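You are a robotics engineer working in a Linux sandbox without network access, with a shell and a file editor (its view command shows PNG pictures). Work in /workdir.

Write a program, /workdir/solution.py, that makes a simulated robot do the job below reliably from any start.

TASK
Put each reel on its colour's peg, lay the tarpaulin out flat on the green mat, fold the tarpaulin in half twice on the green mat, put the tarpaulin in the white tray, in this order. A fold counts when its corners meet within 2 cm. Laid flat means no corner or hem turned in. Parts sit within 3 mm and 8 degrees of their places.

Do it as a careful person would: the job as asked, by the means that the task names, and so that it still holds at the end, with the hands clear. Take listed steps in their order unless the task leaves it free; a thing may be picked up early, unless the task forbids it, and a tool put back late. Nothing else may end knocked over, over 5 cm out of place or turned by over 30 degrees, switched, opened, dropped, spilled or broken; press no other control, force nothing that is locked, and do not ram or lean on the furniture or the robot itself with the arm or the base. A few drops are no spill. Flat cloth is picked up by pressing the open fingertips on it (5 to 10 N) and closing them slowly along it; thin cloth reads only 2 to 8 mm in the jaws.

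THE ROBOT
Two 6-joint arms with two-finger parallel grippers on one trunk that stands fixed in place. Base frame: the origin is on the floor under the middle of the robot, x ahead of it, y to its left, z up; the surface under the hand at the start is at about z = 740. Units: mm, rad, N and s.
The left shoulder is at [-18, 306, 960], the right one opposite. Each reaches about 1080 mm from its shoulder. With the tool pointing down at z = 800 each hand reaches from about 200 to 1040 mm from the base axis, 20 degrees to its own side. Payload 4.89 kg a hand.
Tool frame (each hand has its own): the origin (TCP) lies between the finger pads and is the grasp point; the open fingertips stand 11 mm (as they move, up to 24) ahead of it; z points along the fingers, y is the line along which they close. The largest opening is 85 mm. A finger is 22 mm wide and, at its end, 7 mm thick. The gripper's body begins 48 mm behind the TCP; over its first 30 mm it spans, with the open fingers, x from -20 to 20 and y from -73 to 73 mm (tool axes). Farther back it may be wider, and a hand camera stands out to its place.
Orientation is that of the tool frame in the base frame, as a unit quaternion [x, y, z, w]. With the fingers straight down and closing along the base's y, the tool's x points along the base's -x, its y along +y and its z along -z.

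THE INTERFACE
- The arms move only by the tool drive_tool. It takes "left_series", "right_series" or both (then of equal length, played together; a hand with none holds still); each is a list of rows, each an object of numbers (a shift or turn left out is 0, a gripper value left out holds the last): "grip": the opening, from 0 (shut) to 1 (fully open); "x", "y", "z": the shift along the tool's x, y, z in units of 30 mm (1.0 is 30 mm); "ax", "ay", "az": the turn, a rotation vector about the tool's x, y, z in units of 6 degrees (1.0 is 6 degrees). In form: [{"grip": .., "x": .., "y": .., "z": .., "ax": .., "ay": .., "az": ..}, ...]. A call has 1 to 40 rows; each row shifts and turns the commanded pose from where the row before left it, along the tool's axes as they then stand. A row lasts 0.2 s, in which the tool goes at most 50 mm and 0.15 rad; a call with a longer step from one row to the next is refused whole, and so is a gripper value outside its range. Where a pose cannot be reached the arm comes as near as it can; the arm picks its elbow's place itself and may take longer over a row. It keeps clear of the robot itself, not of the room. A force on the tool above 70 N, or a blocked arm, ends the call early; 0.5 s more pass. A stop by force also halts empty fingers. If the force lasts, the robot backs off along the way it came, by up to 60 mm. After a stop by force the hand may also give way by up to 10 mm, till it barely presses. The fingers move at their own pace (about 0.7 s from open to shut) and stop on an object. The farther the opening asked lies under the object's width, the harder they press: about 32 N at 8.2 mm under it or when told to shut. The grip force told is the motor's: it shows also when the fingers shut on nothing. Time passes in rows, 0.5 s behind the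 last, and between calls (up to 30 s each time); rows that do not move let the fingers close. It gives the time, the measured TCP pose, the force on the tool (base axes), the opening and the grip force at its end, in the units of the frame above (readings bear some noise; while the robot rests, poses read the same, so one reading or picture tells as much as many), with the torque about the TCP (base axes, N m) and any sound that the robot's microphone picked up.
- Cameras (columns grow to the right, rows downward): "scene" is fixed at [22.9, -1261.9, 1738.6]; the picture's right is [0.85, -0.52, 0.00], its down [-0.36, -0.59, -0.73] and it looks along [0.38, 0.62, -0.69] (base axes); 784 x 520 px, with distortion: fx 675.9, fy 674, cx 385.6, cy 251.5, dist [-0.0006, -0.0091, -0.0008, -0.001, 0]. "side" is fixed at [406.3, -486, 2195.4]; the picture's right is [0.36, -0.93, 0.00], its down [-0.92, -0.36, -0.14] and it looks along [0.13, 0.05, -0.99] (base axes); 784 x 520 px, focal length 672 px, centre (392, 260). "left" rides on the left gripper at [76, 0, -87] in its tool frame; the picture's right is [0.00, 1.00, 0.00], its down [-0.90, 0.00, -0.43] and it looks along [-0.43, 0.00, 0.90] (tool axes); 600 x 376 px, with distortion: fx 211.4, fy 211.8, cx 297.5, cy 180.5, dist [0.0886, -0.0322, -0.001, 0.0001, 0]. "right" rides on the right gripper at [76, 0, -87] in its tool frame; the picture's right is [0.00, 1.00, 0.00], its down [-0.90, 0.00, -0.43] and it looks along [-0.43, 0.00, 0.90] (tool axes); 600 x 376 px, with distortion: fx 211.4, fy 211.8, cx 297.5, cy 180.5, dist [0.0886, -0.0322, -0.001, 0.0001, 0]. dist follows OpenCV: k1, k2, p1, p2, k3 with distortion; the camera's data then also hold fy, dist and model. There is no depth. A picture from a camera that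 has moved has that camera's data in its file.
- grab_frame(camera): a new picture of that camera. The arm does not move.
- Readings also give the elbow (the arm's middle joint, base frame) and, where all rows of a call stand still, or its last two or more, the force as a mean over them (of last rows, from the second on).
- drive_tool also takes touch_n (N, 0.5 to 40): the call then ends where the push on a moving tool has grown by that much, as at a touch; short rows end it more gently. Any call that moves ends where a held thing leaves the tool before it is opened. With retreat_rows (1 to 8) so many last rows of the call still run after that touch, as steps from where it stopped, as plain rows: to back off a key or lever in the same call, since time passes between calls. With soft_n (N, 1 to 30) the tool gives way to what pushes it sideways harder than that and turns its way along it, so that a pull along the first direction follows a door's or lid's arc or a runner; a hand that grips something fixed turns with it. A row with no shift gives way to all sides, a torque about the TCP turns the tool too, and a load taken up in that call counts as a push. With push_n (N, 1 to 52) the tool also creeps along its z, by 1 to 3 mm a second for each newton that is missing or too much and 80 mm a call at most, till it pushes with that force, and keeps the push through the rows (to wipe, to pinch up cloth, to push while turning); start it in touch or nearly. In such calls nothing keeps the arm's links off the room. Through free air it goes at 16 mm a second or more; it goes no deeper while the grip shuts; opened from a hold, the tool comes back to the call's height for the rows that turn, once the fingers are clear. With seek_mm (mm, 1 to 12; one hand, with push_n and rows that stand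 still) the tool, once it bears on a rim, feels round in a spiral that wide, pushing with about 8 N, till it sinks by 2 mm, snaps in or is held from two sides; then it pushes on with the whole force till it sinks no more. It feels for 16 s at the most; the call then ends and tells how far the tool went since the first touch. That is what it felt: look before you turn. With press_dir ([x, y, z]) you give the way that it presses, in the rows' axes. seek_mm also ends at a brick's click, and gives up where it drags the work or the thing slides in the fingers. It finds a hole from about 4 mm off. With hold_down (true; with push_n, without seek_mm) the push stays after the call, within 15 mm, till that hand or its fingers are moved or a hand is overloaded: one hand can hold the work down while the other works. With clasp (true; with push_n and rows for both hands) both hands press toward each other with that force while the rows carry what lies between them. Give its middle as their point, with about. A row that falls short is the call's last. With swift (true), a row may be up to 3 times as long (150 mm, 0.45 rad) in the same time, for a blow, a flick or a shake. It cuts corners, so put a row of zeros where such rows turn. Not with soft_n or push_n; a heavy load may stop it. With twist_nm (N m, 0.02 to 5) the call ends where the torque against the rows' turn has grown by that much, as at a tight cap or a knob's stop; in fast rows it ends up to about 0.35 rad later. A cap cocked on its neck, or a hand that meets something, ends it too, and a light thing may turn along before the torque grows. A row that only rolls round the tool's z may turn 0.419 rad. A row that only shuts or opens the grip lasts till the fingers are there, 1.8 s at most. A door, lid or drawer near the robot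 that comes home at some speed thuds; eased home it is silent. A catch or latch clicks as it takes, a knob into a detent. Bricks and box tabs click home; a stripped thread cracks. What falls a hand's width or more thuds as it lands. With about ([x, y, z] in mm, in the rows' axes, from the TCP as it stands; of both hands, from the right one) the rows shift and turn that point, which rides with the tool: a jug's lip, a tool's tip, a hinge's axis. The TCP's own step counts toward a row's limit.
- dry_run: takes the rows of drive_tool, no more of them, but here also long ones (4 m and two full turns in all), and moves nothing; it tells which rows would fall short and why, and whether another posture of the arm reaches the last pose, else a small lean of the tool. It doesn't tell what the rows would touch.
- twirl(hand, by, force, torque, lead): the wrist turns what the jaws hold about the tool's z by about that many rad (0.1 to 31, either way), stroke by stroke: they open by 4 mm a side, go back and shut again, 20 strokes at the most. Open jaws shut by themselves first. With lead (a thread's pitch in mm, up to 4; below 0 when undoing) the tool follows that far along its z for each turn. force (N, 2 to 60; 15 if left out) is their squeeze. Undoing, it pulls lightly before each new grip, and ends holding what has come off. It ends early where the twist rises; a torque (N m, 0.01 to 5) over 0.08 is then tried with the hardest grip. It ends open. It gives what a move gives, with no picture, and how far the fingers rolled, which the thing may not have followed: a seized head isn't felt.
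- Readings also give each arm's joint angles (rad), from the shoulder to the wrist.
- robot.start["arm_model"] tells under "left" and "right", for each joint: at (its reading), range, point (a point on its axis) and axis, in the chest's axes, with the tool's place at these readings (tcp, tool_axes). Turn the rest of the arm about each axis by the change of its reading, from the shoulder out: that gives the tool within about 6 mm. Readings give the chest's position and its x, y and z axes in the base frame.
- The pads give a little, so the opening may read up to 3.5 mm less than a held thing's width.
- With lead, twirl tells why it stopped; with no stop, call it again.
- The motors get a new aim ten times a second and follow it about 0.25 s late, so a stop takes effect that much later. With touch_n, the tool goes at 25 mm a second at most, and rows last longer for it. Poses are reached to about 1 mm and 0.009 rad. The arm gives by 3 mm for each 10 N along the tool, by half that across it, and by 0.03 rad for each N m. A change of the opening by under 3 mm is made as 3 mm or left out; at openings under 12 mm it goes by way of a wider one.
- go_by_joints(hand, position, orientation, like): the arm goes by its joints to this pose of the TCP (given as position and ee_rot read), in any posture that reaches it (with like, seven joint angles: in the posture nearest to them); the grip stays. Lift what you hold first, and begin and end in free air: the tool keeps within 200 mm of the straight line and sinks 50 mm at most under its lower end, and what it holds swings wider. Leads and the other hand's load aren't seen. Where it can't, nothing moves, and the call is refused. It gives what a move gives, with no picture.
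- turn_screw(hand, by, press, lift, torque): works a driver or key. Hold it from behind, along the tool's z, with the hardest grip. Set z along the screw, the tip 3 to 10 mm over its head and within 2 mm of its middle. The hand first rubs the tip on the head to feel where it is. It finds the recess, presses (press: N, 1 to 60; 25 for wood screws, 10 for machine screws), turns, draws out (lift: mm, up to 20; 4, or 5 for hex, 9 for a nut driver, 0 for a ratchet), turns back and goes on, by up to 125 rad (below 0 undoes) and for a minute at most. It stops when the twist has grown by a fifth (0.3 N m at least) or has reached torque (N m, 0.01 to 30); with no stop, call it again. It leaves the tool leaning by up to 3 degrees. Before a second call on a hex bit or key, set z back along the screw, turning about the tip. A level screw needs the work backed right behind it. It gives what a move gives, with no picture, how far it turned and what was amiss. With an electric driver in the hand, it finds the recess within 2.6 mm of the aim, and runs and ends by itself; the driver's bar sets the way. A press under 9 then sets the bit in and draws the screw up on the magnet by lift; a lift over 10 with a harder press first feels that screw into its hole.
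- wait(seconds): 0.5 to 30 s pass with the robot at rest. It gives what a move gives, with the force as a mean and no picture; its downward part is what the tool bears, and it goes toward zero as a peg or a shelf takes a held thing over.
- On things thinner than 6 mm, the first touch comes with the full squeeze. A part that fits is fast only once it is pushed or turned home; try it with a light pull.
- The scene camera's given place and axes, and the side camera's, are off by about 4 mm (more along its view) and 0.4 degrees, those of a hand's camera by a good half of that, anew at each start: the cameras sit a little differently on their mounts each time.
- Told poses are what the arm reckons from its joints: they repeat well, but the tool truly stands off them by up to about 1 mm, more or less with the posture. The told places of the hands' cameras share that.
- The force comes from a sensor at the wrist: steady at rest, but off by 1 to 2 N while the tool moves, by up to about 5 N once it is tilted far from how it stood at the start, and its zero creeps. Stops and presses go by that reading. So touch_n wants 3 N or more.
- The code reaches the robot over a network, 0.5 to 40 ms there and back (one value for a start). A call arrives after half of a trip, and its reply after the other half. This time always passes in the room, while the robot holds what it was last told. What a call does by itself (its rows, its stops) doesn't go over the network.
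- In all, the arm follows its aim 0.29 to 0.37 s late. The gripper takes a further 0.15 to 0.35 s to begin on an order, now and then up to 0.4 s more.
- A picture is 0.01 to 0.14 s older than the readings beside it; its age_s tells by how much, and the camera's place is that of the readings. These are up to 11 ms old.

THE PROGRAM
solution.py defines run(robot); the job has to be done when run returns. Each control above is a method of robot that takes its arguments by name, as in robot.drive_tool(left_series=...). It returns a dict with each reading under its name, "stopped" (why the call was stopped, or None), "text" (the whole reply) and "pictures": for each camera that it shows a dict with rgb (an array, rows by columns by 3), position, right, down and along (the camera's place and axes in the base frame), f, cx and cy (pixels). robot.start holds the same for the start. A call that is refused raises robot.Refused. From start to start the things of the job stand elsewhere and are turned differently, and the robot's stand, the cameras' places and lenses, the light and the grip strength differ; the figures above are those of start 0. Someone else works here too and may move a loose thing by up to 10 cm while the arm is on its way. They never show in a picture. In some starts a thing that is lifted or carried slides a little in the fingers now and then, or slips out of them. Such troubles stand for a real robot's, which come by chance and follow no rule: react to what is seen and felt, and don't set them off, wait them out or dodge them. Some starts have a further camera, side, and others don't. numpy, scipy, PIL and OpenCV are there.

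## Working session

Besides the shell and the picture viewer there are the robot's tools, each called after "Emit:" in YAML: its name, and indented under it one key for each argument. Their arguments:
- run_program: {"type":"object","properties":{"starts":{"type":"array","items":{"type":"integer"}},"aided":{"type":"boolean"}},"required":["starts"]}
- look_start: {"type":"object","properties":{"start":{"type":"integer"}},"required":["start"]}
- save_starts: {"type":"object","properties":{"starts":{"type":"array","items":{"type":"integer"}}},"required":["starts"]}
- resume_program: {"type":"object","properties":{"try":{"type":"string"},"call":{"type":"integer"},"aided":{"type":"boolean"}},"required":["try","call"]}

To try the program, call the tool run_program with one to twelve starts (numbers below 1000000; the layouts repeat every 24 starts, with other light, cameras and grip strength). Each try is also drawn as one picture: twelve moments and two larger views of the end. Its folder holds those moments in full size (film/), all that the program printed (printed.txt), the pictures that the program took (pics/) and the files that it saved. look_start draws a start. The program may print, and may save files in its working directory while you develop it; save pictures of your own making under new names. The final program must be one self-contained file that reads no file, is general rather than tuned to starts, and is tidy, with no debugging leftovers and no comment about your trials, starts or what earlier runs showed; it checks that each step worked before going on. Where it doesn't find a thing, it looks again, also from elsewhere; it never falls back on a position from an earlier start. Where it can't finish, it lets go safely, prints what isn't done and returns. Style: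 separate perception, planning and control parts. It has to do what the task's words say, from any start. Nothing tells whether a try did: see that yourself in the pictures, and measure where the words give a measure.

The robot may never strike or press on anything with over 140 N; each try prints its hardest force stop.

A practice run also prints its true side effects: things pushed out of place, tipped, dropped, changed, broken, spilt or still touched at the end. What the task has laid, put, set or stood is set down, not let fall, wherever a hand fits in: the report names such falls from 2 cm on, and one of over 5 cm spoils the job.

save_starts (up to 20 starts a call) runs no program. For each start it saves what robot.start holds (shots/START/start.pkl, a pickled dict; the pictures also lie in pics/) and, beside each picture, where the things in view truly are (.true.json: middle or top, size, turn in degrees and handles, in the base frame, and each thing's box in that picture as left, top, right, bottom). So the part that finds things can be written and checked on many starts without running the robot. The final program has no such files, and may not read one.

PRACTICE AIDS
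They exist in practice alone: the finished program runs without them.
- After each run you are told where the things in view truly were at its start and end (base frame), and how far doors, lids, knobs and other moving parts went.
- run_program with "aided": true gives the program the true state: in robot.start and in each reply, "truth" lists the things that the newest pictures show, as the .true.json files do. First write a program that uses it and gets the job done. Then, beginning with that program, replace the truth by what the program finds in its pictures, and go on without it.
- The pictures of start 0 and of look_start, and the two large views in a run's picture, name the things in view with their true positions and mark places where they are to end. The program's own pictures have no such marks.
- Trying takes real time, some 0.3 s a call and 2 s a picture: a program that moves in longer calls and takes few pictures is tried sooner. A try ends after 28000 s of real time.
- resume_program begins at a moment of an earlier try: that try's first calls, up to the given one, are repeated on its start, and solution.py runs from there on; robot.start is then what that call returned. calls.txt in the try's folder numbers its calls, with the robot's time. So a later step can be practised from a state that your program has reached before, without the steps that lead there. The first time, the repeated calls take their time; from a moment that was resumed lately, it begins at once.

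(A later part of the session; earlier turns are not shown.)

```bash
cd /workdir; cat dev/src/c_planning.py
```

```text
# ======================================================================
# Planning
# ======================================================================

REEL_OPENING = 50.0
REEL_GRIP = 21.0
REEL_RELEASE = 38.0
REEL_CARRY_Z = PEG_TOP_Z + 10 + REEL_HEIGHT / 2
TIPPING_LEAN = 1.13
SLIDE_OPENING = 42.0
SLIDE_INSET = 34.0
FOLD_OPENING = 42.0
FOLD_INSET = 12.0
FOLD_SKEW = 0.3
TENT_HEIGHT = 50.0
LAY_LEAN = 0.5
LAY_HEIGHT = 7.0
OVERHANG = 25.0
HEM_INSET = 20.0
SCOOP_LEAN = 0.7
SCOOP_DEPTH = 40.0
SCOOP_GAP = 5.0
HEM_LEAN = 0.2
HEM_HEIGHT = 12.0
PEAK = 2.0
# How far inside the far corner, ahead and aside, the second fold ends: the lowest corner lies hidden beneath it.
FALL_SHORT = (4.0, 2.5)
HEM_RELEASE = 20.0
BAY_RELEASE = 34.0
HITCH = 130.0
DRAG_LEAN = 0.45
# The way of a drawn corner: along the bay's u and v from its middle, and above the table.
DRAG_MARKS = ((-100, 215, 25), (-50, 135, 50), (-25, 80, 50), (5, 20, 30), (64, -62, 20))

ReelPlan = namedtuple('ReelPlan', 'hand yaw pick_axes place_axes')
RescuePlan = namedtuple('RescuePlan', 'hand pick lean opening place yaw')
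SlidePlan = namedtuple('SlidePlan', 'paths result')
PinchPlan = namedtuple('PinchPlan', 'spots axes direction track paths result')
Station = namedtuple('Station', 'point angle lean opening', defaults=[0.0])
Grip = namedtuple('Grip', 'aside slant camera_side')
HemPlan = namedtuple('HemPlan', 'grips grasp stations')


class Arm:
    """The inverse kinematics of one arm, elbow up, as spheres that cover its links."""

    UPPER_ARM, FOREARM, WRIST_OFFSET, WRIST, TOOL = 425.0, 392.0, 134.0, 100.0, 242.0
    STRETCH = 803.0
    SHOULDER_ROOM = 166.0
    ROLL = 2.85
    RADII = np.array([64, 55, 55, 65, 65, 50, 48, 62, 60, 60, 45, 38, 38, 28])

    def __init__(self, hand, start):
        self.base = np.array(start['arm_model'][hand]['point'][0]) + start['chest position']
        self.side = 1 if hand == 'left' else -1

    def facing(self, pose):
        """The bearing of the arm's plane."""
        wrist = pose.p - self.TOOL * pose.R[:, 2] - self.base
        return bearing(wrist) + self.side * math.asin(min(1.0, self.WRIST_OFFSET / math.hypot(*wrist[:2])))

    def links(self, pose, reserve=0.0):
        """Centres of the spheres, or None where the arm cannot take the pose."""
        x, y, z = pose.R.T
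        ahead = heading(self.facing(pose))
        outward = self.side * left_of(ahead)
        wrist_axis = unit((z @ ahead) * UP - z[2] * ahead)
        wrist = pose.p - self.TOOL * z
        bend = wrist - self.WRIST * wrist_axis
        end = bend + self.WRIST_OFFSET * outward
        span = length(end - self.base)
        if (apart(end, self.base) < self.SHOULDER_ROOM - 0.1 * (end[2] - self.base[2]) or span > self.STRETCH - reserve
                or x @ wrist_axis > -math.cos(self.ROLL)):
            return None
        slope = math.atan2(end[2] - self.base[2], (end - self.base) @ ahead) + math.acos(
            (span ** 2 + self.UPPER_ARM ** 2 - self.FOREARM ** 2) / (2 * span * self.UPPER_ARM))
        elbow = self.base + self.UPPER_ARM * (math.cos(slope) * ahead + math.sin(slope) * UP)
        upper_arm = [self.base + share * (elbow - self.base) - 138 * outward for share in (0.15, 0.45, 0.72, 1)]
        return np.array([*upper_arm, elbow, (2 * elbow + end) / 3, (elbow + 2 * end) / 3, end, bend, wrist,
                         pose.p - 150 * z, pose.p - 75 * z + 35 * y, pose.p - 75 * z - 35 * y,
                         pose.p + pose.R @ CAMERA_IN_TOOL])


class Workspace:
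    """Where the arms may be: in reach, clear of each other, and short of whatever is behind the tarpaulin."""

    def __init__(self, start, mat, tarp):
        self.arms = {hand: Arm(hand, start) for hand in HANDS}
        self.mat = mat
        self.limit = mat.local(tarp)[1] + 100

    def hands_near(self, point):
        return sorted(HANDS, key=lambda hand: apart(self.arms[hand].base, point))

    def fits(self, hand, poses, reserve=0.0):
        for pose in poses:
            links = self.arms[hand].links(pose, reserve)
            if links is None or np.max(self.mat.local(links)[:, 1] + Arm.RADII) > self.limit - reserve:
                return False
        return True

    def gap(self, poses):
        """The room between the two arms at {hand: pose}."""
        left, right = (self.arms[hand].links(poses[hand], -13) for hand in HANDS)
        if left is None or right is None:
            return math.inf
        return np.min(np.linalg.norm(left[:, None] - right, axis=-1) - Arm.RADII[:, None] - Arm.RADII)

    def routes(self, starts, goals):
        """Straight ways between poses, {hand: poses}, on which no wrist rolls through its stop."""
        ends = {}
        for hand, goal in goals.items():
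            ends[hand] = []
            for pose in (starts[hand], goal):
                yaw, lean = yaw_and_lean(pose.R)
                facing = self.arms[hand].facing(pose)
                ends[hand].append(np.array([*pose.p, facing + wrap(yaw - facing), *lean]))
        parts = max(math.ceil(max(length(b[:3] - a[:3]) / 120, length(b[3:] - a[3:]) / 0.42, 1))
                    for a, b in ends.values())
        return {hand: [Pose(x[:3], pointing(x[3], x[4:])) for x in np.linspace(a, b, parts + 1)[1:]]
                for hand, (a, b) in ends.items()}

    def parking(self, hand, now, other, other_poses):
        """A drawn-in pose, as near to the present one as leaves the other arm room."""
        base = self.arms[hand].base
        options = []
        for swing in np.arange(-0.9, 1.0, 0.15):
            angle = bearing(now.p - base) + swing
            pose = Pose(at_height(base + 410 * heading(angle), TABLE_Z + 300), pointing(angle))
            if abs(angle) < 1.2 and self.fits(hand, [pose]):
                room = min(self.gap({hand: pose, other: theirs}) for theirs in other_poses)
                options.append((min(room, 130) - 20 * abs(swing), pose))
        return max(options, key=lambda option: option[0])[1] if options else now

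    def look_pose(self, hand, point, height, yaw, ahead=0.0):
        """A pose with the camera at this height over point, leaning out as far as the reach demands."""
        outward = heading(bearing(point - self.arms[hand].base))
        for lean in np.arange(0, 0.62, 0.05):
            axes = pointing(yaw, lean * outward)
            pose = Pose(point - axes @ (CAMERA_IN_TOOL + [-ahead, 0, height]), axes)
            if self.fits(hand, [pose], reserve=5):
                return pose
        return None


def cheapest(options):
    """The plan of the cheapest (cost, plan), or None if there is none."""
    return min(options, key=lambda option: option[0], default=(0, None))[1]


def reel_pose(centre, axes):
    """The pose in which the pads hold the upper part of an upright reel with this centre."""
    return Pose(centre + 3 * UP - 13 * axes[:, 2], axes)


def camera_over(point, pose):
    """The pose shifted level so that its camera is over point."""
    return Pose(at_height(point - pose.R @ CAMERA_IN_TOOL, pose.p[2]), pose.R)


def plan_reel(space, hands, reel, peg, others, tray):
    """The hand and the tool's axes for taking the reel and for setting it on its peg."""
    def usable(hand, place, axes):
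        high = reel_pose(at_height(place, REEL_CARRY_Z), axes)
        low = reel_pose(at_height(place, MAT_Z + REEL_HEIGHT / 2), axes)
        return space.fits(hand, [low, high, camera_over(place, high)], reserve=5)

    def finger_room(yaw):
        fingers = [reel + side * (REEL_OPENING / 2 + 6) * left_of(heading(yaw)) for side in (-1, 1)]
        return min([apart(finger, other) - REEL_RADIUS for finger in fingers for other in others]
                   + [-tray.outline.margin(finger) for finger in fingers] + [40])

    to_reel = math.copysign(1, tray.outline.v @ (reel - peg))
    along_row = [tray.outline.angle + side * math.pi / 2 + slant
                 for slant in (0, 0.3, -0.3, 0.6, -0.6) for side in (to_reel, -to_reel)]
    for lean, hand in itertools.product((0.0, 0.17, 0.34), hands):
        def axes(yaw, lean=lean):
            return pointing(yaw, lean * heading(yaw))
        place = next((yaw for yaw in along_row if usable(hand, peg, axes(yaw))), None)
        if place is None:
            continue
        picks = [place + change for change in np.linspace(-math.pi, math.pi, 25)]
        picks = [yaw for yaw in picks if finger_room(yaw) > 14 and usable(hand, reel, axes(yaw))]
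        if picks:
            pick = max(picks, key=lambda yaw, place=place: finger_room(yaw) - 4 * abs(yaw - place))
            return ReelPlan(hand, pick, axes(pick), axes(place))
    return None


def rescue_pose(centre, yaw, lean=0.0):
    """The pose in which the pads reach a little past the reel's middle; a lean leaves the camera uppermost."""
    axes = pointing(yaw, -lean * heading(yaw))
    return Pose(centre - 16 * axes[:, 2] + 4 * lean * UP, axes)


def plan_rescue(space, hands, reel, upright, columns, tray, tried):
    """How to take a fallen or far reel from among the columns, each (place, radius), and where to put it down.

    The poses that were tried in vain come last.
    """
    in_tray = tray.outline.margin(reel.centre) > 0

    def past_walls(point):
        """How far point lies past the middle of the tray's outer wall and, for a reel inside, of its divider."""
        divider = [tray.outline.local(point)[0] + PEGS_TO_TRAY - PEGS_TO_DIVIDER] if in_tray else []
        return np.array([tray.outline.margin(point) - WALL / 2] + divider)

    def finger_room(centre, yaw, opening):
        fingers = [Rect(centre + side * (opening / 2 + 4) * left_of(heading(yaw)), yaw, (22, 8)) for side in (-1, 1)]
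        rooms = [length(np.maximum(abs(finger.local(place)) - finger.size / 2, 0)) - radius
                 for finger in fingers for place, radius in columns]
        for finger in fingers:
            on_wall = abs(past_walls(reel.centre)) < 8
            sides = np.sign(np.where(on_wall, past_walls(finger.centre), past_walls(reel.centre)))
            rooms += [np.min(past_walls(corner) * sides) - WALL / 2 for corner in finger.corners()]
        return min(rooms + [8])

    z = (TRAY_FLOOR_Z if in_tray else MAT_Z) + REEL_RADIUS
    yaws = reel.angle + np.linspace(0, 2 * math.pi, 24 if upright else 4, endpoint=False)
    picks = []
    for yaw, shift, opening in itertools.product(yaws, np.linspace(-1, 1, 7) * (7 if upright else 9), (44.0, 35.0)):
        centre = at_height(reel.centre + shift * heading(yaw), z)
        room = finger_room(centre, yaw, opening)
        repeats = sum(apart(pose.p, centre) < 5 and abs(pose.R[:, 1] @ heading(yaw)) < 0.4 for pose in tried)
        if room > -5:
            picks.append((room - 0.2 * abs(shift) + 0.05 * opening - 4 * repeats, centre, yaw, opening))
    picks.sort(key=lambda option: -option[0])
    for lean, (_, centre, yaw, opening), hand in itertools.product((0, 0.3, -0.3, 0.6, 0.9), picks, hands):
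        pick = rescue_pose(centre, yaw, lean)
        if space.fits(hand, [pick, raised(pick, 60)], reserve=5):
            leans = [lean] if upright or lean else [0, TIPPING_LEAN]
            place = _free_place(space, hand, leans, [place for place, _ in columns])
            if place:
                return RescuePlan(hand, pick, lean, opening, *place)
    return None


def _free_place(space, hand, leans, others):
    """The place on the mat and the yaw that give the leaning hand most room."""
    options = []
    for a, b, yaw in itertools.product(range(-120, 41, 40), range(-120, 81, 40), np.radians(range(0, 360, 45))):
        place = space.mat.at(a, b, MAT_Z + REEL_RADIUS)
        body = [place + distance * heading(yaw) for distance in (0, 50, 100)]
        room = min(apart(point, other) for point in body for other in others)
        options.append((min(room, 110, 2 * space.mat.grown(30).margin(body[-1])) - 0.05 * math.hypot(a, b), place, yaw))
    for _, place, yaw in sorted(options, key=lambda option: -option[0]):
        poses = [raised(rescue_pose(place, yaw, lean), height) for height in (60, 0) for lean in leans]
        if space.fits(hand, poses, reserve=15):
            if np.min((space.arms[hand].links(poses[-1])[:, 2] - Arm.RADII)[:-4]) > PEG_TOP_Z + 10:
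                return place, yaw
    return None


def trailing(now, spot, legs):
    """The rectangles that a sheet passes as it trails behind the drawn spot.

    Each leg is (slant, distance): the spot moves at that slant to the line from the sheet's middle.
    """
    hitch = length(spot) + (0.27 * length(now.size)) ** 2 / length(spot)
    slants, steps = np.repeat(np.reshape(legs, (-1, 2)) * [1, 1 / 3], 3, axis=0).T
    swings = steps * np.sin(slants) / hitch
    angles = now.angle + np.cumsum(swings)
    moves = steps * np.exp(1j * (angles - swings / 2 + bearing(spot) + slants))
    centres = complex(*now.at(*spot)[:2]) + np.cumsum(moves) - complex(*spot) * np.exp(1j * angles)
    return [Rect((centre.real, centre.imag), angle, now.size) for centre, angle in zip(centres, angles)]


def _press_paths(space, hand, points, angles):
    """The ways (cost, poses) in which a hand can press on the cloth all along these points."""
    paths = []
    for lean, quarter in itertools.product((0, 0.2, -0.2, 0.4, -0.4), range(4)):
        yaws = np.array(angles) + quarter * math.pi / 2
        poses = [raised(tips_at(at_height(point, MAT_Z + 2), pointing(yaw, lean * heading(yaw)), SLIDE_OPENING),
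                        11 * abs(lean)) for point, yaw in zip(points, yaws)]
        if space.fits(hand, poses + [raised(poses[0], 62)], reserve=5):
            paths.append((abs(lean) + 0.01 * abs(wrap(yaws[0] - space.arms[hand].facing(poses[0]))), poses))
    return sorted(paths, key=lambda path: path[0])


def plan_pull(space, now, goal):
    """One hand presses near the sheet's rim and draws it toward goal; cloth that is pushed or twisted rucks up."""
    start = space.mat.local(now.corners())
    low = np.minimum(start.min(0), -space.mat.size / 2 - (45, 15))
    high = np.maximum(start.max(0), space.mat.size / 2 + (150, 60))

    def misfit(legs, spot, goal):
        corners = np.array([stage.corners() for stage in trailing(now, spot, legs)[2::3]])
        local = space.mat.local(corners)
        beyond = np.maximum(local - high, low - local).clip(0)
        strain = np.sqrt(legs[1::2] + 1) * (0.1 + 0.25 * legs[::2] ** 2)
        return np.concatenate([(corners[-1] - goal.corners()).ravel() / 2, beyond.ravel(), strain])

    options = []
    for shares, flip in itertools.product(itertools.product((-1, 0, 1), repeat=2), (-math.pi, 0, math.pi)):
        turned = Rect(goal.centre, goal.angle + flip, now.size)
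        if any(shares) and abs(turned.angle - now.angle) < 2.2:
            spot = (now.size / 2 - SLIDE_INSET) * shares
            fit = least_squares(misfit, [0, 5] * 3, bounds=([-1.35, 0] * 3, [1.35, 400] * 3), x_scale=[1, 200] * 3,
                                args=(spot, turned), max_nfev=20)
            options.append((fit.cost, spot, [now] + trailing(now, spot, fit.x)))
< truncated lines 301-328 >
...rder)))]
        for _, *paths in sorted(pairs, key=lambda pair: pair[0]):
            if all(space.gap(dict(zip(HANDS, poses))) > 15 for poses in zip(*paths)):
                return SlidePlan(dict(zip(HANDS, paths)), Rect(sheet.rect.centre, sheet.rect.angle, size))
    return None


def track_poses(spot, axes, direction, track):
    """Poses of shut fingers along a track of (advance, height, lean), the fingertips trailing."""
    return [tips_at(spot + advance * direction + height * UP, tilt(-lean * direction) @ axes)
            for advance, height, lean in track]


def fold_line(sheet):
    """The two places to pinch, so that the corners meet when the sheet hangs from them, and half its length."""
    corners = sheet.corners
    first, second = (corners[0] + corners[3]) / 2, (corners[1] + corners[2]) / 2
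    middle, across = (first + second) / 2, (corners[3] - corners[0] + corners[2] - corners[1]) / 2
    along = -left_of(unit(across))
    along = unit(along + FOLD_SKEW * (unit(second - first) - along))
    reach, aside = Rect(middle, bearing(along), (0, 0)).local(sheet.outline).T
    spots = []
    for end, inward in ((first, 1), (second, -1)):
        hem = reach[(abs(aside) < 25) & (abs(reach - (end - middle) @ along) < 30)]
        edge = np.median(hem) if len(hem) else (end - middle) @ along
        spots.append(at_height(middle + along * (edge + inward * FOLD_INSET), MAT_Z + 1))
    return spots, length(across) / 2


def lower_layer_shift(sheet, direction):
    """Which way the lower half of a skewed sheet will stick out, once it is folded and laid down along direction."""
    corners = sheet.corners
    across = corners[3] - corners[0] + corners[2] - corners[1]
    crease = unit(corners[1] - corners[0] + corners[2] - corners[3])
    return crease * (across @ crease) * math.copysign(0.5, across @ direction)


def hang_and_lay(hang, end):
    """The track that lifts a sheet till it hangs, and draws it flat with a shallow touchdown."""
    landing = [(0, hang + 16, 0), (18, hang + 2, 0), (62, hang - 16, 0), (98, hang - 40, 0),
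               (58 + hang, LAY_HEIGHT, LAY_LEAN)]
    start = end - landing[-1][0]
    return [(0, TENT_HEIGHT, 0), (0, hang + 20, 0)] + [(start + way, height, lean) for way, height, lean in landing]


def fold_plans(space, sheet, reserve=0.0):
    """The ways, best first, in which two hands pinch the fold's ends, lift the sheet and lay its halves down."""
    spots, half = fold_line(sheet)
    along = unit(spots[1] - spots[0])
    middle = (spots[0] + spots[1]) / 2
    weak = space.arms[space.hands_near(middle)[1]]
    directions = sorted((left_of(along), -left_of(along)), key=lambda way: way @ (middle - weak.base))
    left_first = apart(spots[0], weak.base) < apart(spots[1], weak.base)
    spots = dict(zip(HANDS, spots if left_first == (weak.side > 0) else spots[::-1]))
    plans = []
    for direction, share in itertools.product(directions, (0.65, 0.8, 0.9, 1.0, 1.1)):
        track = hang_and_lay(half - FOLD_OPENING / 2, share * half - FOLD_OPENING / 2)
        result = Rect(middle + (share - 0.5) * half * direction, bearing(direction),
                      (half, apart(*spots.values()) + 2 * FOLD_INSET))
        if space.mat.margin(result.corners()) < reserve / 2:
            continue
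        options = {hand: _fold_holds(space, hand, spot, unit(middle - spot), direction, track, reserve)
                   for hand, spot in spots.items()}
        for left, right in sorted(itertools.product(*options.values()), key=lambda pair: pair[0][0] + pair[1][0]):
            costs, axes, paths = (dict(zip(HANDS, pair)) for pair in zip(left, right))
            if all(space.gap(dict(zip(HANDS, poses))) > 12 + reserve / 2 for poses in zip(*paths.values())):
                plan = PinchPlan(spots, axes, direction, track, paths, result)
                plans.append((sum(costs.values()) + 0.01 * share, plan))
                break
    return [plan for _, plan in sorted(plans, key=lambda option: option[0])]


def _fold_holds(space, hand, spot, inward, direction, track, reserve):
    """The ways (cost, axes, poses) in which one hand can follow the track, leaning along the fold."""
    holds = []
    for flip, lean in itertools.product((0, 1), np.arange(-0.3, 0.51, 0.05)):
        axes = pointing(bearing(inward) + flip * math.pi, lean * inward)
        poses = track_poses(spot, axes, direction, [(0, 0, 0), track[1], track[2], track[-1]])
        if space.fits(hand, poses, reserve):
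            holds.append((lean ** 2 + 0.01 * flip, axes, poses))
    return holds


def place_for_fold(space, now):
    """The place, well inside the mat and toward the farther arm, at which both hands can fold the sheet."""
    weak = space.arms[space.hands_near(space.mat.centre)[1]].base
    places = []
    for quarter, a, b in itertools.product(range(-2, 2), range(-60, 61, 6), range(-96, 97, 12)):
        rotation = wrap(space.mat.angle + quarter * math.pi / 2 - now.angle)
        place = Rect(space.mat.at(a, b), now.angle + rotation, now.size)
        margin = space.mat.margin(place.corners())
        if margin > 9 and abs(rotation) < 2.2:
            places.append((0.5 * max(apart(place.centre, weak), 850) + 0.2 * apart(place.centre, now.centre)
                           - min(margin, 18) + 60 * abs(rotation) + 5 * rotation, place))
    places = [place for _, place in sorted(places, key=lambda option: option[0])]
    return next((place for reserve in (12, 4) for place in places[:6] + places[6::7]
                 if fold_plans(space, Sheet(place, place.corners(), place.corners()), reserve)), None)


def plan_shift(space, stages, lead):
    """One hand presses on a folded sheet, lead mm from its middle along u, and moves it through the rectangles."""
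    steps = stages[:1]
    for now, goal in zip(stages, stages[1:]):
        count = math.ceil(max(abs(goal.angle - now.angle) / 0.3, apart(now.centre, goal.centre) / 60, 1))
        steps += [Rect(now.centre + share * (goal.centre - now.centre), now.angle + share * (goal.angle - now.angle),
                       now.size) for share in np.linspace(0, 1, count + 1)[1:]]
    points, angles = [step.at(lead, 0) for step in steps], [step.angle for step in steps]
    return cheapest([(cost + 0.001 * apart(points[0], space.arms[hand].base), SlidePlan({hand: poses}, steps[-1]))
                     for hand in HANDS for cost, poses in _press_paths(space, hand, points, angles)[:1]])


def near_hem(sheet):
    """The frame that has its origin in the middle of the sheet's first hem, with u pointing into the sheet."""
    right, left = sheet.corners[[0, 3]]
    return Rect((right + left) / 2, bearing(-left_of(left - right)), (0, apart(right, left)))


def over_the_edge(sheet, edge, side, overhangs):
    """Where the sheet lies when its near corners, right and left, jut out so far over the table's edge at side."""
    hem = near_hem(sheet)
    angle = edge.angle + (overhangs[1] - overhangs[0]) / hem.size[1]
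    placed = Rect(edge.at(-np.mean(overhangs), side), angle, hem.size)
    return Rect(placed.at(*hem.local(sheet.rect.centre)), sheet.rect.angle + wrap(angle - hem.angle), sheet.rect.size)


def hem_pose(grip, station):
    """A hand's pose at a station, whose point lies on the line through the lower fingertips, at the hem's middle."""
    way = heading(station.angle)
    inward = -grip.camera_side * left_of(way)
    axes = tilt(station.lean * way) @ pointing(bearing(inward), grip.slant * inward)
    jaws = math.cos(station.lean) * way + math.sin(station.lean) * UP
    return tips_at(station.point + grip.aside * left_of(way) + station.opening / 2 * jaws, axes, station.opening)


def hem_paths(grips, stations):
    return {hand: [hem_pose(grip, station) for station in stations] for hand, grip in grips.items()}


def scoop(grasp):
    """Stations that bring the open lower fingers under the jutting hem and lift it, up to the station grasp."""
    return [Station(grasp.point + way * heading(grasp.angle) + height * UP, grasp.angle, grasp.lean, FULL_OPENING)
            for way, height in ((-45, 60), (-42, -SCOOP_DEPTH), (-2, -SCOOP_DEPTH), (-1, -14), (0, -4))]


def closing(grasp):
    """Stations that shut the jaws after the scoop, while the lower fingertips keep nearly still."""
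    return [Station(grasp.point - 4 * share * UP, grasp.angle, grasp.lean, share * FULL_OPENING)
            for share in np.linspace(1, 0, 11)]


def hem_plans(space, asides, grasp, stations):
    """The ways in which the hands, {hand: place along the hem}, can scoop it up and carry it; upright ones first."""
    stations_all = scoop(grasp) + stations
    usable = []
    for hand, aside in asides.items():
        camera_sides = (np.sign(aside),) if len(asides) == 2 else (1, -1)
        grips = (Grip(aside, *way) for way in itertools.product(np.arange(-0.5, 0.66, 0.05), camera_sides))
        usable.append([grip for grip in grips if space.fits(hand, (hem_pose(grip, at) for at in stations_all))])
    for choice in sorted(itertools.product(*usable), key=lambda choice: sum(grip.slant ** 2 for grip in choice)):
        grips = dict(zip(asides, choice))
        if len(grips) == 1 or all(space.gap(dict(zip(grips, poses))) > 12
                                  for poses in zip(*hem_paths(grips, stations_all).values())):
            yield HemPlan(grips, grasp, stations)


def both_corners(sheet):
    aside = near_hem(sheet).size[1] / 2 - HEM_INSET
    return {'left': aside, 'right': -aside}


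def flap(sheet, grasp):
    """How far the hem will stand out beyond the fingertips, once it is folded over."""
    return (grasp.point - near_hem(sheet).centre) @ heading(grasp.angle) + SCOOP_GAP


def plan_landing(sheet, side):
    """Where the near hem is to fall in the second fold.

    A skewed sheet cannot meet exactly at both sides, so it is made to meet at side, where the loose corners are.
    """
    hem, near, far = near_hem(sheet), sheet.corners[[0, 3]], sheet.corners[[1, 2]]
    axis = bearing((far - near).sum(0))
    skew = wrap(axis - bearing(-left_of(near[1] - near[0] + far[1] - far[0])))
    corner = Rect(far[(side + 1) // 2], 2 * (axis - FOLD_SKEW * skew) - hem.angle, hem.size)
    return Rect(corner.at(-FALL_SHORT[0], -side * (hem.size[1] / 2 + FALL_SHORT[1])), corner.angle, hem.size)


def fold_over(start, end, peak):
    """Stations that take a hem from start up to the height peak, which sets the crease, and down to end."""
    shape = [(0.04, 25, start.lean), (0.21, peak - 20, start.lean / 3), (0.29, peak, 0),
             (0.45, peak - 8, end.lean / 3), (0.69, peak - 40, end.lean / 1.5)]
    return [start] + [Station(at_height(start.point + share * (end.point - start.point), MAT_Z + height),
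                              start.angle + share * wrap(end.angle - start.angle), lean)
                      for share, height, lean in shape] + [end]


def second_fold_plans(space, sheet, grasp, side):
    """The ways to fold the near hem onto the far one.

    Where an arm is too short for that, the sheet is first drawn to the mat's near edge and the hands lean forward.
    """
    landing = plan_landing(sheet, side)
    half = apart(landing.centre, near_hem(sheet).centre) / 2
    room = space.mat.local(landing.centre)[0] - half + space.mat.size[0] / 2
    for back, lean in [(0, -HEM_LEAN)] + [(room, lean) for lean in np.arange(-HEM_LEAN, 0.5, 0.1)]:
        shift = -back * heading(grasp.angle)
        start = grasp._replace(point=grasp.point + shift + 0.1 * back * UP)
        end = Station(landing.at(-flap(sheet, grasp), 0, MAT_Z + HEM_HEIGHT) + shift, landing.angle, lean)
        yield from hem_plans(space, both_corners(sheet), grasp, fold_over(start, end, half - flap(sheet, grasp) + PEAK))


def corrected(plan, ahead, aside):
    """The plan of a fold whose hem is to fall so much farther ahead and to the left."""
    end, peak = plan.stations[-1], max(station.point[2] for station in plan.stations) - MAT_Z
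    end = end._replace(point=Rect(end.point, end.angle, (0, 0)).at(ahead, aside, end.point[2]))
    return plan._replace(stations=fold_over(plan.stations[0], end, peak + 0.6 * ahead))


def laid_in_the_bay(start, sheet, bay):
    """Stations that lift a sheet by its hem, carry it over the bay and draw it flat on the bay's floor."""
    askew = wrap(bearing(sheet.rect.centre - near_hem(sheet).centre) - start.angle)
    depths, sides = Rect(start.point, start.angle + askew, (0, 0)).local(sheet.corners).T
    hang = depths.max()
    clear = TRAY_RIM_Z + hang + 25
    lift = [Station(at_height(start.point + ahead * heading(start.angle), z), start.angle, start.lean)
            for ahead, z in ((5, TABLE_Z + 30), (60, TABLE_Z + hang), (90, clear))]
    landing = ((65, clear - TRAY_FLOOR_Z), (65, hang + 5), (37, hang - 12), (-5, hang - 50), (-35, 10))
    return lift + [Station(bay.at(ahead, -(sides.min() + sides.max()) / 2, TRAY_FLOOR_Z + height), bay.angle - askew,
                           start.lean) for ahead, height in landing]


def drawn_into_the_bay(start, aside, sheet, bay):
    """Stations that draw a sheet by one corner over the mat and the tray's rim, so that it trails and stays flat."""
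    angle, corner = start.angle, start.point + aside * left_of(heading(start.angle))
    diagonal = bearing(sheet.rect.centre - corner) - angle
    marks = [corner + 40 * (UP / 2 - left_of(heading(angle)))] + [bay.at(a, b, TABLE_Z + z) for a, b, z in DRAG_MARKS]
    stations = []
    for mark in marks:
        for place in np.linspace(corner, mark, 5)[1:]:
            angle -= (place - corner) @ left_of(heading(angle + diagonal)) / HITCH
            corner = place
            stations.append(Station(corner - aside * left_of(heading(angle)), angle, DRAG_LEAN))
    return stations


def both_reach(space, bay):
    """Whether both hands can hold a hem over the far end of the bay."""
    station = Station(bay.at(65, 0, TRAY_RIM_Z + 100), bay.angle, SCOOP_LEAN)
    return any(hem_plans(space, {'left': 70.0, 'right': -70.0}, station, []))


def stow_plans(space, sheet, grasp, bay):
    """The ways to get the folded sheet into the bay; hanging from one hand, it would curl up."""
    asides = both_corners(sheet)
    yield from hem_plans(space, asides, grasp, laid_in_the_bay(grasp, sheet, bay))
    for hand in space.hands_near(bay.centre):
        yield from hem_plans(space, {hand: asides['right']}, grasp,
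                             drawn_into_the_bay(grasp, asides['right'], sheet, bay))


def plan_half_turn(space, now):
    """One hand turns the folded sheet end for end, at the nearest place where it stays on the mat."""
    room = np.maximum(space.mat.size - length(now.size), 0) / 2
    centre = space.mat.at(*np.clip(space.mat.local(now.centre), -room, room))
    plans = (plan_shift(space, [now, Rect(centre, now.angle, now.size), Rect(centre, now.angle + half, now.size)], 0.0)
             for half in (math.pi, -math.pi))
    return next(filter(None, plans), None)
```

```bash
cd /workdir; cat dev/src/d_control.py; cat dev/src/z_harness.py
```

```text
# ======================================================================
# Control
# ======================================================================

SLIDE_FORCE = 5.0
CLOSING_ROWS = 6
RELEASE_OPENING = 26.0
SHALLOW_GRIP = 14.0
PINCH_FORCE = 7.0
TENSION = 2.5
FREE_STEP = 40.0
CARRY_STEP = 20.0
LAY_STEP = 18.0
LAYER_READING = 0.83


def rows_along(starts, paths, step, swing=0.141):
    """Rows for drive_tool that take the hands through their poses together, at most step mm and swing rad a row."""
    rows = {hand: [] for hand in paths}
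    now = dict(starts)
    for goals in zip(*paths.values()):
        goals = dict(zip(paths, goals))
        spins = {hand: Rotation.from_matrix(now[hand].R.T @ goal.R).as_rotvec() for hand, goal in goals.items()}
        count = max(math.ceil(max(length(goal.p - now[hand].p) / step, length(spins[hand]) / swing, 1))
                    for hand, goal in goals.items())
        for hand, goal in goals.items():
            axes, shift, spin = now[hand].R, (goal.p - now[hand].p) / count, spins[hand] / count
            for _ in range(count):
                values = [*(axes.T @ shift / 30), *(np.degrees(spin) / 6)]
                rows[hand].append(dict(zip(('x', 'y', 'z', 'ax', 'ay', 'az'), map(float, values))))
                axes = axes @ turn(spin)
        now = goals
    return rows


class Rig:
    """The robot's hands and cameras."""

    def __init__(self, robot):
        self.robot = robot
        self.readings = dict(robot.start)
        self.mounts = {}
        self.space = None

    def pose(self, hand):
        return Pose(np.array(self.readings[f'{hand}_position'], float),
                    Rotation.from_quat(self.readings[f'{hand}_ee_rot']).as_matrix())

    def opening(self, hand):
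        return self.readings[f'{hand}_opening']

    def force(self, hand):
        return np.array(self.readings[f'{hand}_force'], float)

    def tips(self, hand):
        pose = self.pose(hand)
        return pose.p + pose.R[:, 2] * finger_length(self.opening(hand))

    def view(self, camera):
        reply = self.robot.grab_frame(camera=camera)
        self.readings.update(reply)
        return View(camera, reply['pictures'][camera]).remounted(self.mounts.get(camera, np.zeros(6)))

    def drive(self, rows, **options):
        """Play the rows; returns why they were stopped, or None."""
        for first in range(0, len(next(iter(rows.values()))), 40):
            series = {f'{hand}_series': part[first:first + 40] for hand, part in rows.items()}
            self.readings.update(self.robot.drive_tool(**series, **options))
            if self.readings['stopped']:
                return self.readings['stopped']
        return None

    def follow(self, paths, step=FREE_STEP, opening=None, **options):
        rows = rows_along({hand: self.pose(hand) for hand in paths}, paths, step)
        if opening is not None:
            for part in rows.values():
                part[0]['grip'] = opening / FULL_OPENING
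        return self.drive(rows, **options)

    def keeps_to(self, paths, step):
        """Follow the paths; returns whether the hands got to their ends."""
        return not self.follow(paths, step) and self.miss({hand: path[-1] for hand, path in paths.items()}) < 10

    def hold_still(self, hands, rows, **options):
        return self.drive({hand: [{'x': 0.0} for _ in range(rows)] for hand in hands}, **options)

    def grip(self, hands, opening, **options):
        return self.drive({hand: [{'grip': opening / FULL_OPENING}] for hand in hands}, **options)

    def rise(self, hands, opening=None):
        """Straight up till the fingertips are clear of everything on the table."""
        heights = {hand: max(0.0, PEG_TOP_Z + 25 - self.tips(hand)[2]) for hand in hands}
        if max(heights.values()) > 8:
            self.follow({hand: [raised(self.pose(hand), heights[hand])] for hand in hands}, 25, opening)

    def travel(self, goals, opening=None):
        """Go through free air to {hand: pose}, with the other arm out of the way."""
        routes = self.space.routes({hand: self.pose(hand) for hand in goals}, goals)
        self.make_room(routes)
        if len(goals) == 2 and min(self.space.gap(dict(zip(routes, poses))) for poses in zip(*routes.values())) < 5:
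            for hand in goals:
                self.park(hand, [self.pose(other_hand(hand))])
            routes = self.space.routes({hand: self.pose(hand) for hand in goals}, goals)
        laden = opening is None and any(map(self.holds_reel, goals))
        stopped = self.follow(routes, CARRY_STEP if laden else FREE_STEP, opening)
        if not stopped and self.miss(goals) > 4:
            stopped = self.follow({hand: [goal] for hand, goal in goals.items()})
        if stopped or self.miss(goals) > 4:
            raise Failed(stopped or 'a hand did not get to its place')

    def miss(self, goals):
        return max(length(self.pose(hand).p - goal.p) for hand, goal in goals.items())

    def make_room(self, paths, room=50):
        """If only one hand has a path, park the other arm unless it leaves that much room."""
        if len(paths) == 2:
            return
        (hand, poses), = paths.items()
        other = other_hand(hand)
        idle = self.pose(other)
        if min(self.space.gap({hand: pose, other: idle}) for pose in poses) < room or idle.p[2] < TABLE_Z + 220:
            self.park(other, poses + [self.pose(hand)])

    def park(self, hand, other_poses):
        self.rise([hand])
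        now = self.pose(hand)
        goal = self.space.parking(hand, now, other_hand(hand), other_poses)
        self.follow(self.space.routes({hand: now}, {hand: goal}), opening=FULL_OPENING)

    def look(self, hands, point, height, yaw, ahead=0.0):
        """A picture of point from above, by the first of the hands that gets there, or None."""
        for hand in hands:
            pose = self.space.look_pose(hand, point, height, yaw, ahead)
            if pose:
                self.rise(HANDS)
                self.travel({hand: pose}, FULL_OPENING)
                return self.view(hand)
        return None

    def press(self, poses, opening, force):
        """Set the open fingertips on the cloth at {hand: pose} and press."""
        self.travel({hand: raised(pose, 62) for hand, pose in poses.items()}, opening)
        if self.follow({hand: [raised(pose, 5)] for hand, pose in poses.items()}, 20):
            raise Failed('a hand met something on its way down to the tarpaulin')
        for _ in range(5):
            self.hold_still(poses, 4, push_n=force)
            if all(-self.force(hand) @ pose.R[:, 2] > 0.6 * force for hand, pose in poses.items()):
                return
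        raise Failed('the fingertips did not come to bear on the tarpaulin')

    def slide(self, plan):
        self.make_room(plan.paths)
        self.press({hand: poses[0] for hand, poses in plan.paths.items()}, SLIDE_OPENING, SLIDE_FORCE)
        paths = {hand: [Pose(at_height(pose.p, self.pose(hand).p[2]), pose.R) for pose in poses[1:]]
                 for hand, poses in plan.paths.items()}
        self.follow(paths, 16, push_n=SLIDE_FORCE)
        self.rise(paths)

    def pinch(self, plan):
        """Gather the cloth between the fingers; returns whether every hand holds it."""
        self.press({hand: raised(tips_at(spot, plan.axes[hand], FOLD_OPENING), 11 * abs(plan.axes[hand][2, 0]))
                    for hand, spot in plan.spots.items()}, FOLD_OPENING, PINCH_FORCE)
        openings = np.linspace(FOLD_OPENING, 0, CLOSING_ROWS + 1)[1:]
        rows = [{'grip': float(opening / FULL_OPENING), 'x': 0.001} for opening in openings] + [{'x': 0.0}] * 3
        self.drive({hand: rows for hand in plan.spots}, push_n=PINCH_FORCE)
        return self.holds_cloth(plan.spots)

    def holds_cloth(self, hands, least=1.2):
        return all(least < self.opening(hand) < 14 for hand in hands)

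    def unpinch(self, plan):
        """Spread the gathered cloth out again and let go of it."""
        rows = [{'grip': float(opening / FULL_OPENING), 'x': 0.001}
                for opening in np.linspace(0, FOLD_OPENING, 6)[1:]] + [{'x': 0.0}] * 3
        self.drive({hand: rows for hand in plan.spots}, push_n=SLIDE_FORCE)
        self.rise(plan.spots)

    def tauten(self, spots):
        """Move the hands apart till the cloth between them is taut; returns the shift of each."""
        middle = np.mean(list(spots.values()), 0)
        outward = {hand: unit(spot - middle) for hand, spot in spots.items()}
        starts = {hand: self.pose(hand) for hand in spots}
        shift = 0.0
        while shift < 7 and -np.mean([self.force(hand) @ way for hand, way in outward.items()]) < TENSION:
            shift += 1.0
            self.follow({hand: [Pose(start.p + shift * outward[hand], start.R)] for hand, start in starts.items()})
        return {hand: shift * way for hand, way in outward.items()}

    def carry(self, paths):
        """Take the held cloth along the paths, with a halt before it comes down; returns whether it is still held.

        If it is not, the hands go back the way they came.
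        """
        paths = {hand: [self.pose(hand)] + path for hand, path in paths.items()}
        lead = next(iter(paths))
        points = np.array([pose.p for pose in paths[lead]])
        halt = np.flatnonzero(points[:, 2] > points[:, 2].max() - 5)[-1] + 1
        for part in (slice(1, halt), slice(halt, None)):
            if not (self.keeps_to({hand: path[part] for hand, path in paths.items()}, LAY_STEP)
                    and self.holds_cloth(paths)):
                away = np.linalg.norm(points - self.pose(lead).p, axis=1)
                leg = np.argmin(away[:-1] + away[1:] - np.linalg.norm(np.diff(points, axis=0), axis=1))
                self.follow({hand: path[leg::-1] for hand, path in paths.items()}, LAY_STEP)
                return False
        return True

    def tent(self, plan):
        """Lift the pinched cloth a little and draw it taut; returns the paths for the rest of the track."""
        paths = {hand: track_poses(at_height(self.tips(hand), spot[2]), self.pose(hand).R, plan.direction, plan.track)
                 for hand, spot in plan.spots.items()}
        if self.follow({hand: path[:1] for hand, path in paths.items()}, LAY_STEP) or not self.holds_cloth(paths):
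            return None
        shifts = self.tauten(plan.spots)
        return {hand: [Pose(pose.p + shifts[hand], pose.R) for pose in path[1:]] for hand, path in paths.items()}

    def put_back(self, plan):
        """Lower the pinched cloth to where it was taken, and let go of it."""
        self.follow({hand: [raised(self.pose(hand), MAT_Z + 12 - self.tips(hand)[2])] for hand in plan.spots}, 15)
        self.grip(plan.spots, FOLD_OPENING)
        self.rise(plan.spots)

    def let_slip(self, hands, opening):
        """Open the leaning fingers a little and draw them back, so that the cloth's end sinks flat."""
        self.grip(hands, opening)
        poses = {hand: self.pose(hand) for hand in hands}
        self.follow({hand: [Pose(pose.p - 70 * pose.R[:, 2], pose.R)] for hand, pose in poses.items()}, 12)

    def reaches(self, paths):
        """Whether the hands can keep to the paths, once they are at their beginnings, without meeting the robot."""
        now = {hand: self.pose(hand) for hand in paths}
        routes = self.space.routes(now, {hand: path[0] for hand, path in paths.items()})
        rows = rows_along(now, {hand: routes[hand] + path[1:] for hand, path in paths.items()}, math.inf, math.inf)
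        text = self.robot.dry_run(**{f'{hand}_series': part for hand, part in rows.items()})['text']
        short = [int(numbers.split()[-1]) for numbers in re.findall(r'short: row ([\d, ]*\d)', text)]
        return max(short, default=0) < len(next(iter(routes.values())))

    def take_hem(self, plan, layers):
        """Scoop up the hem that juts out over the table's edge; returns whether so many layers are held."""
        stations = scoop(plan.grasp)
        self.rise(HANDS)
        self.travel({hand: path[0] for hand, path in hem_paths(plan.grips, stations).items()}, FULL_OPENING)
        for part, step in ((stations[1:3], 15), (stations[3:], 8)):
            if not self.keeps_to(hem_paths(plan.grips, part), step):
                raise Failed('a hand did not get under the hem')
        self.work_jaws(plan.grips, closing(plan.grasp)[1:])
        return self.holds_cloth(plan.grips, layers * LAYER_READING)

    def leave_hem(self, plan):
        """Undo take_hem."""
        self.work_jaws(plan.grips, closing(plan.grasp)[-2::-1])
        self.follow(hem_paths(plan.grips, scoop(plan.grasp)[-2::-1]), 15)

    def lay_hem(self, plan):
        """Open the jaws over the lower fingers and draw these out nearly level, so that no layer falls short."""
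        end = plan.stations[-1]
        self.work_jaws(plan.grips, [end._replace(opening=BAY_RELEASE * share) for share in (0.4, 0.7, 1)])
        away = [Station(end.point - back * heading(end.angle) + height * UP, end.angle, end.lean, BAY_RELEASE)
                for back, height in ((32, 2), (60, 45))]
        self.follow(hem_paths(plan.grips, away), 12)

    def work_jaws(self, grips, stations):
        rows = rows_along({hand: self.pose(hand) for hand in grips}, hem_paths(grips, stations), 20)
        for part in rows.values():
            for row, station in zip(part, stations):
                row['grip'] = station.opening / FULL_OPENING
            part += [{'x': 0.0}] * 2
        self.drive(rows)

    def take_reel(self, hand, pose, opening=REEL_OPENING, spare=3.0):
        """Come down on the reel, grip it and lift it; a touch may stop the hand up to spare mm short of pose."""
        lift = REEL_CARRY_Z - MAT_Z - REEL_HEIGHT / 2
        self.travel({hand: raised(pose, lift)}, opening)
        self.follow({hand: [pose]}, 12, touch_n=8)
        short = self.pose(hand).p[2] - pose.p[2]
        if short < spare:
            self.grip([hand], REEL_GRIP)
        gripped = self.holds_reel(hand)
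        if not gripped:
            self.grip([hand], opening)
        if self.follow({hand: [raised(pose, lift + short)]}, 20) or not self.holds_reel(hand):
            raise Failed('it slipped out of the fingers' if gripped else 'the fingers missed it')

    def holds_reel(self, hand):
        return REEL_HEIGHT - 2.5 < self.opening(hand) < 2 * REEL_RADIUS + 3

    def holds_reel_by_its_ends(self, hand):
        return self.opening(hand) < REEL_HEIGHT + 1

    def seat_reel(self, hand, pose):
        """Lower the reel over the peg, feeling for it if need be; returns whether it went all the way down."""
        above = Pose(at_height(pose.p, self.pose(hand).p[2]), pose.R)
        self.travel({hand: above})
        self.follow({hand: [above]})
        for attempt in range(4):
            self.follow({hand: [raised(pose, -3)]}, 5, touch_n=4 + attempt)
            left = self.pose(hand).p[2] - pose.p[2]
            if left < 4 or not self.holds_reel(hand):
                return left < 4
            if attempt == 1 and left > PEG_TOP_Z - TRAY_FLOOR_Z - 4:
                self.hold_still([hand], 3, push_n=6, seek_mm=4, press_dir=list(-pose.R[2]))
        return False

    def set_down(self, hand, pose=None):
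        """Lower what the hand holds, over pose if one is given, till it touches; let go and rise."""
        if pose:
            self.travel({hand: Pose(at_height(pose.p, self.pose(hand).p[2]), pose.R)})
            self.follow({hand: [raised(pose, SHALLOW_GRIP + 6)]}, 15)
        self.follow({hand: [raised(self.pose(hand), MAT_Z - self.tips(hand)[2])]}, 6, touch_n=3)
        self.grip([hand], REEL_RELEASE + 6)
        self.rise([hand])


def other_hand(hand):
    return HANDS[1 - HANDS.index(hand)]




# ---------------------------------------------------------------- dev harness
import time as _time, traceback as _tb, pickle as _pk
np.set_printoptions(precision=1, suppress=True, linewidth=200)
_STARTS = [(555,-81),(559,399),(459,456),(562,486),(453,476),(442,472),(488,478),(481,432),(565,346),(635,371),(571,491),(631,499),(443,407),(504,473),(480,364),(618,452),(569,317),(485,430),(555,294),(427,363),(548,463),(434,354),(480,447),(593,432)]
def log(*a):
    with open('log.txt', 'a') as f: print(*a, file=f)
class _Robot:
    def __init__(s, r):
        s.r = r; s.start = r.start; s.Refused = r.Refused; s.truth = r.start.get('truth'); s.n = 0; s.t0 = _time.time(); s.clock = 0
    def __getattr__(s, k):
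        f = getattr(s.r, k)
        def call(**kw):
            s.n += 1
            r = f(**kw)
            s.clock = r.get('clock', s.clock)
            if r.get('truth'): s.truth = r['truth']
            hs = [h for h in HANDS if f'{h}_series' in kw]
            if k == 'dry_run': log('  dry', r['text'][:150].replace('\n', ' | ')); s.n -= 1
            elif k == 'grab_frame': log(f'  #{s.n} grab {kw["camera"]}')
            else: log(f'  #{s.n} t{s.clock} r{_time.time()-s.t0:.0f} {len(kw[hs[0]+"_series"]) if hs else k} rows', {a: b for a, b in kw.items() if 'series' not in a}, *[(h[0], r[h+'_position'], r[h+'_force'], r[h+'_opening']) for h in hs], ('STOP ' + r['stopped'][:150]) if r.get('stopped') else '')
            return r
        return call
    def thing(s, name):
        return next((t for t in s.truth or [] if t['name'] == name), None)
def _tarp(R, tag):
    t = R.thing('tarpaulin')
    if not t: return
    c = np.array(t['own_corners'])
    g = {f'{i}{j}': (c[i]-c[j]).round().astype(int).tolist() for i in range(4) for j in range(i+1, 4) if np.linalg.norm(c[i]-c[j]) < 100}
    log('TARP', tag, c.astype(int).tolist(), 'top', t['top_z'], 'open', t['lies_open'], g, 'MAX', round(max([np.linalg.norm(v) for v in g.values()] + [0]), 1))
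def _after(cls, name, fn):
    old = getattr(cls, name)
    def new(self, *a, **k):
        r = old(self, *a, **k); fn(self, r, *a, **k); return r
    setattr(cls, name, new)
def _before(cls, name, fn):
    old = getattr(cls, name)
    def new(self, *a, **k):
        fn(self, *a, **k); return old(self, *a, **k)
    setattr(cls, name, new)
def _rect(r): return f'[{r.centre[:2]} {math.degrees(r.angle):.1f} {r.size}]'
def _m(job, r, exp):
    log('SHEET', job.folds_done, _rect(job.sheet.rect), 'exp', _rect(exp), job.sheet.corners[:, :2].round().astype(int).tolist())
    _tarp(job.rig.robot, f'f{job.folds_done}')
_after(Job, 'measure', _m)
_after(Job, 'survey', lambda j, r: log('SURVEY mat', _rect(j.space.mat), 'limit', round(j.space.limit), 'bay', _rect(j.tray.bay), 'tray', _rect(j.tray.outline), {k: v[:2] for k, v in j.reels.items()}))
_after(Job, 'calibrate', lambda j, r, h: log('CALIB', h, j.rig.mounts.get(h), {k: v[:2] for k, v in j.pegs.items()}))
def _tk(rig, hand, pose, opening=None, spare=None):
    t = [x['centre'] for x in rig.robot.truth or [] if 'reel' in x['name'] and apart(x['centre'], pose.p) < 20]
    log('TAKE', hand, pose.p, np.degrees(yaw_and_lean(pose.R)[0]).round(), 'true', t)
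_before(Rig, 'take_reel', _tk)
_after(Rig, 'seat_reel', lambda rig, r, hand, pose: log('SEAT', r, pose.p, rig.pose(hand).p - pose.p))
_before(Rig, 'slide', lambda rig, p: log('SLIDE', {h: (q[0].p[:2], q[-1].p[:2]) for h, q in p.paths.items()}, _rect(p.result)))
def _pn(rig, r, p):
    log('PINCH', r, {h: (p.spots[h][:2], round(math.degrees(yaw_and_lean(p.axes[h])[0])), (yaw_and_lean(p.axes[h])[1][:2]*10).round(), rig.opening(h), rig.tips(h) - p.spots[h]) for h in p.spots}, 'dir', round(math.degrees(bearing(p.direction)), 1), np.array(p.track)[[2, -1], 0])
    rig.last_plan = p
_after(Rig, 'pinch', _pn)
WATCH = False
def _true_gaps(rig, plan):
    t = rig.robot.thing('tarpaulin')
    if not t: return None
    c = np.array(t['own_corners'], float)
    tips = {h: rig.tips(h) for h in HANDS}
    along = unit(at_height(tips['left'] - tips['right'], 0)); d = left_of(along) * math.copysign(1, left_of(along) @ plan.direction)
    return [((x - tips['right']) @ along, (x - tips['right']) @ d, x[2] - MAT_Z) for x in c]
def _cg(job, r, plan):
    tg = _true_gaps(job.rig, plan)
    log('TENT', job.folds_done, 'seen', None if r is None else r.round(1).tolist(), 'true', None if tg is None else np.array(tg).round(1).tolist(), 'span', round(apart(job.rig.tips('left'), job.rig.tips('right')), 1), 'open', [job.rig.opening(h) for h in HANDS])
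_after(Job, 'corner_gaps', _cg)
_before(Job, 'rescue', lambda j, c, sq, up: log('RESCUE', c, _rect(sq), up))
_after(Rig, 'press', lambda rig, r, poses, o, f: log('PRESS', o, f, {h[0]: (rig.force(h), (rig.pose(h).R.T @ rig.readings[h + '_torque'] * 1000).round(), round(rig.tips(h)[2] - MAT_Z, 1), round(1000 * rig.pose(h).R[2, 1])) for h in poses}))
_after(Rig, 'tauten', lambda rig, r, spots: log('TAUT', length(r['left']), rig.force('left'), rig.force('right')))
_co = Job.corner_offset
def _co2(j, plan, side):
    r = _co(j, plan, side); log('OFFS', side, r, 'other', _co(j, plan, -side), 'flap', round(flap(j.sheet, plan.grasp), 1), 'lean', plan.stations[-1].lean); return r
Job.corner_offset = _co2
_after(Rig, 'take_hem', lambda rig, r, plan, n: log('HOLD', r, {k: np.round(v, 1) for k, v in plan.grips.items()}, 'open', [rig.opening(h) for h in HANDS]))
_before(Job, 'fold_again', lambda j: log('SHIFT', j.lower_shift, j.open_side))
_print = print
def print(*a, **k):
    _print(*a, **k)
    if 'file' not in k: log('PRINT', *a)
_run = run
def run(robot):
    k = min(range(24), key=lambda i: apart(_STARTS[i], robot.start['left_position']))
    v = variant(k); globals().update(v)
    log('LAYOUT', k, v, _time.strftime('%H:%M:%S'))
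    R = _Robot(robot)
    try: (globals().get('experiment') or _run)(R)
    except Exception: log('CRASH', _tb.format_exc()); _print('CRASH')
    log('END', _time.strftime('%H:%M:%S'), R.clock)
```

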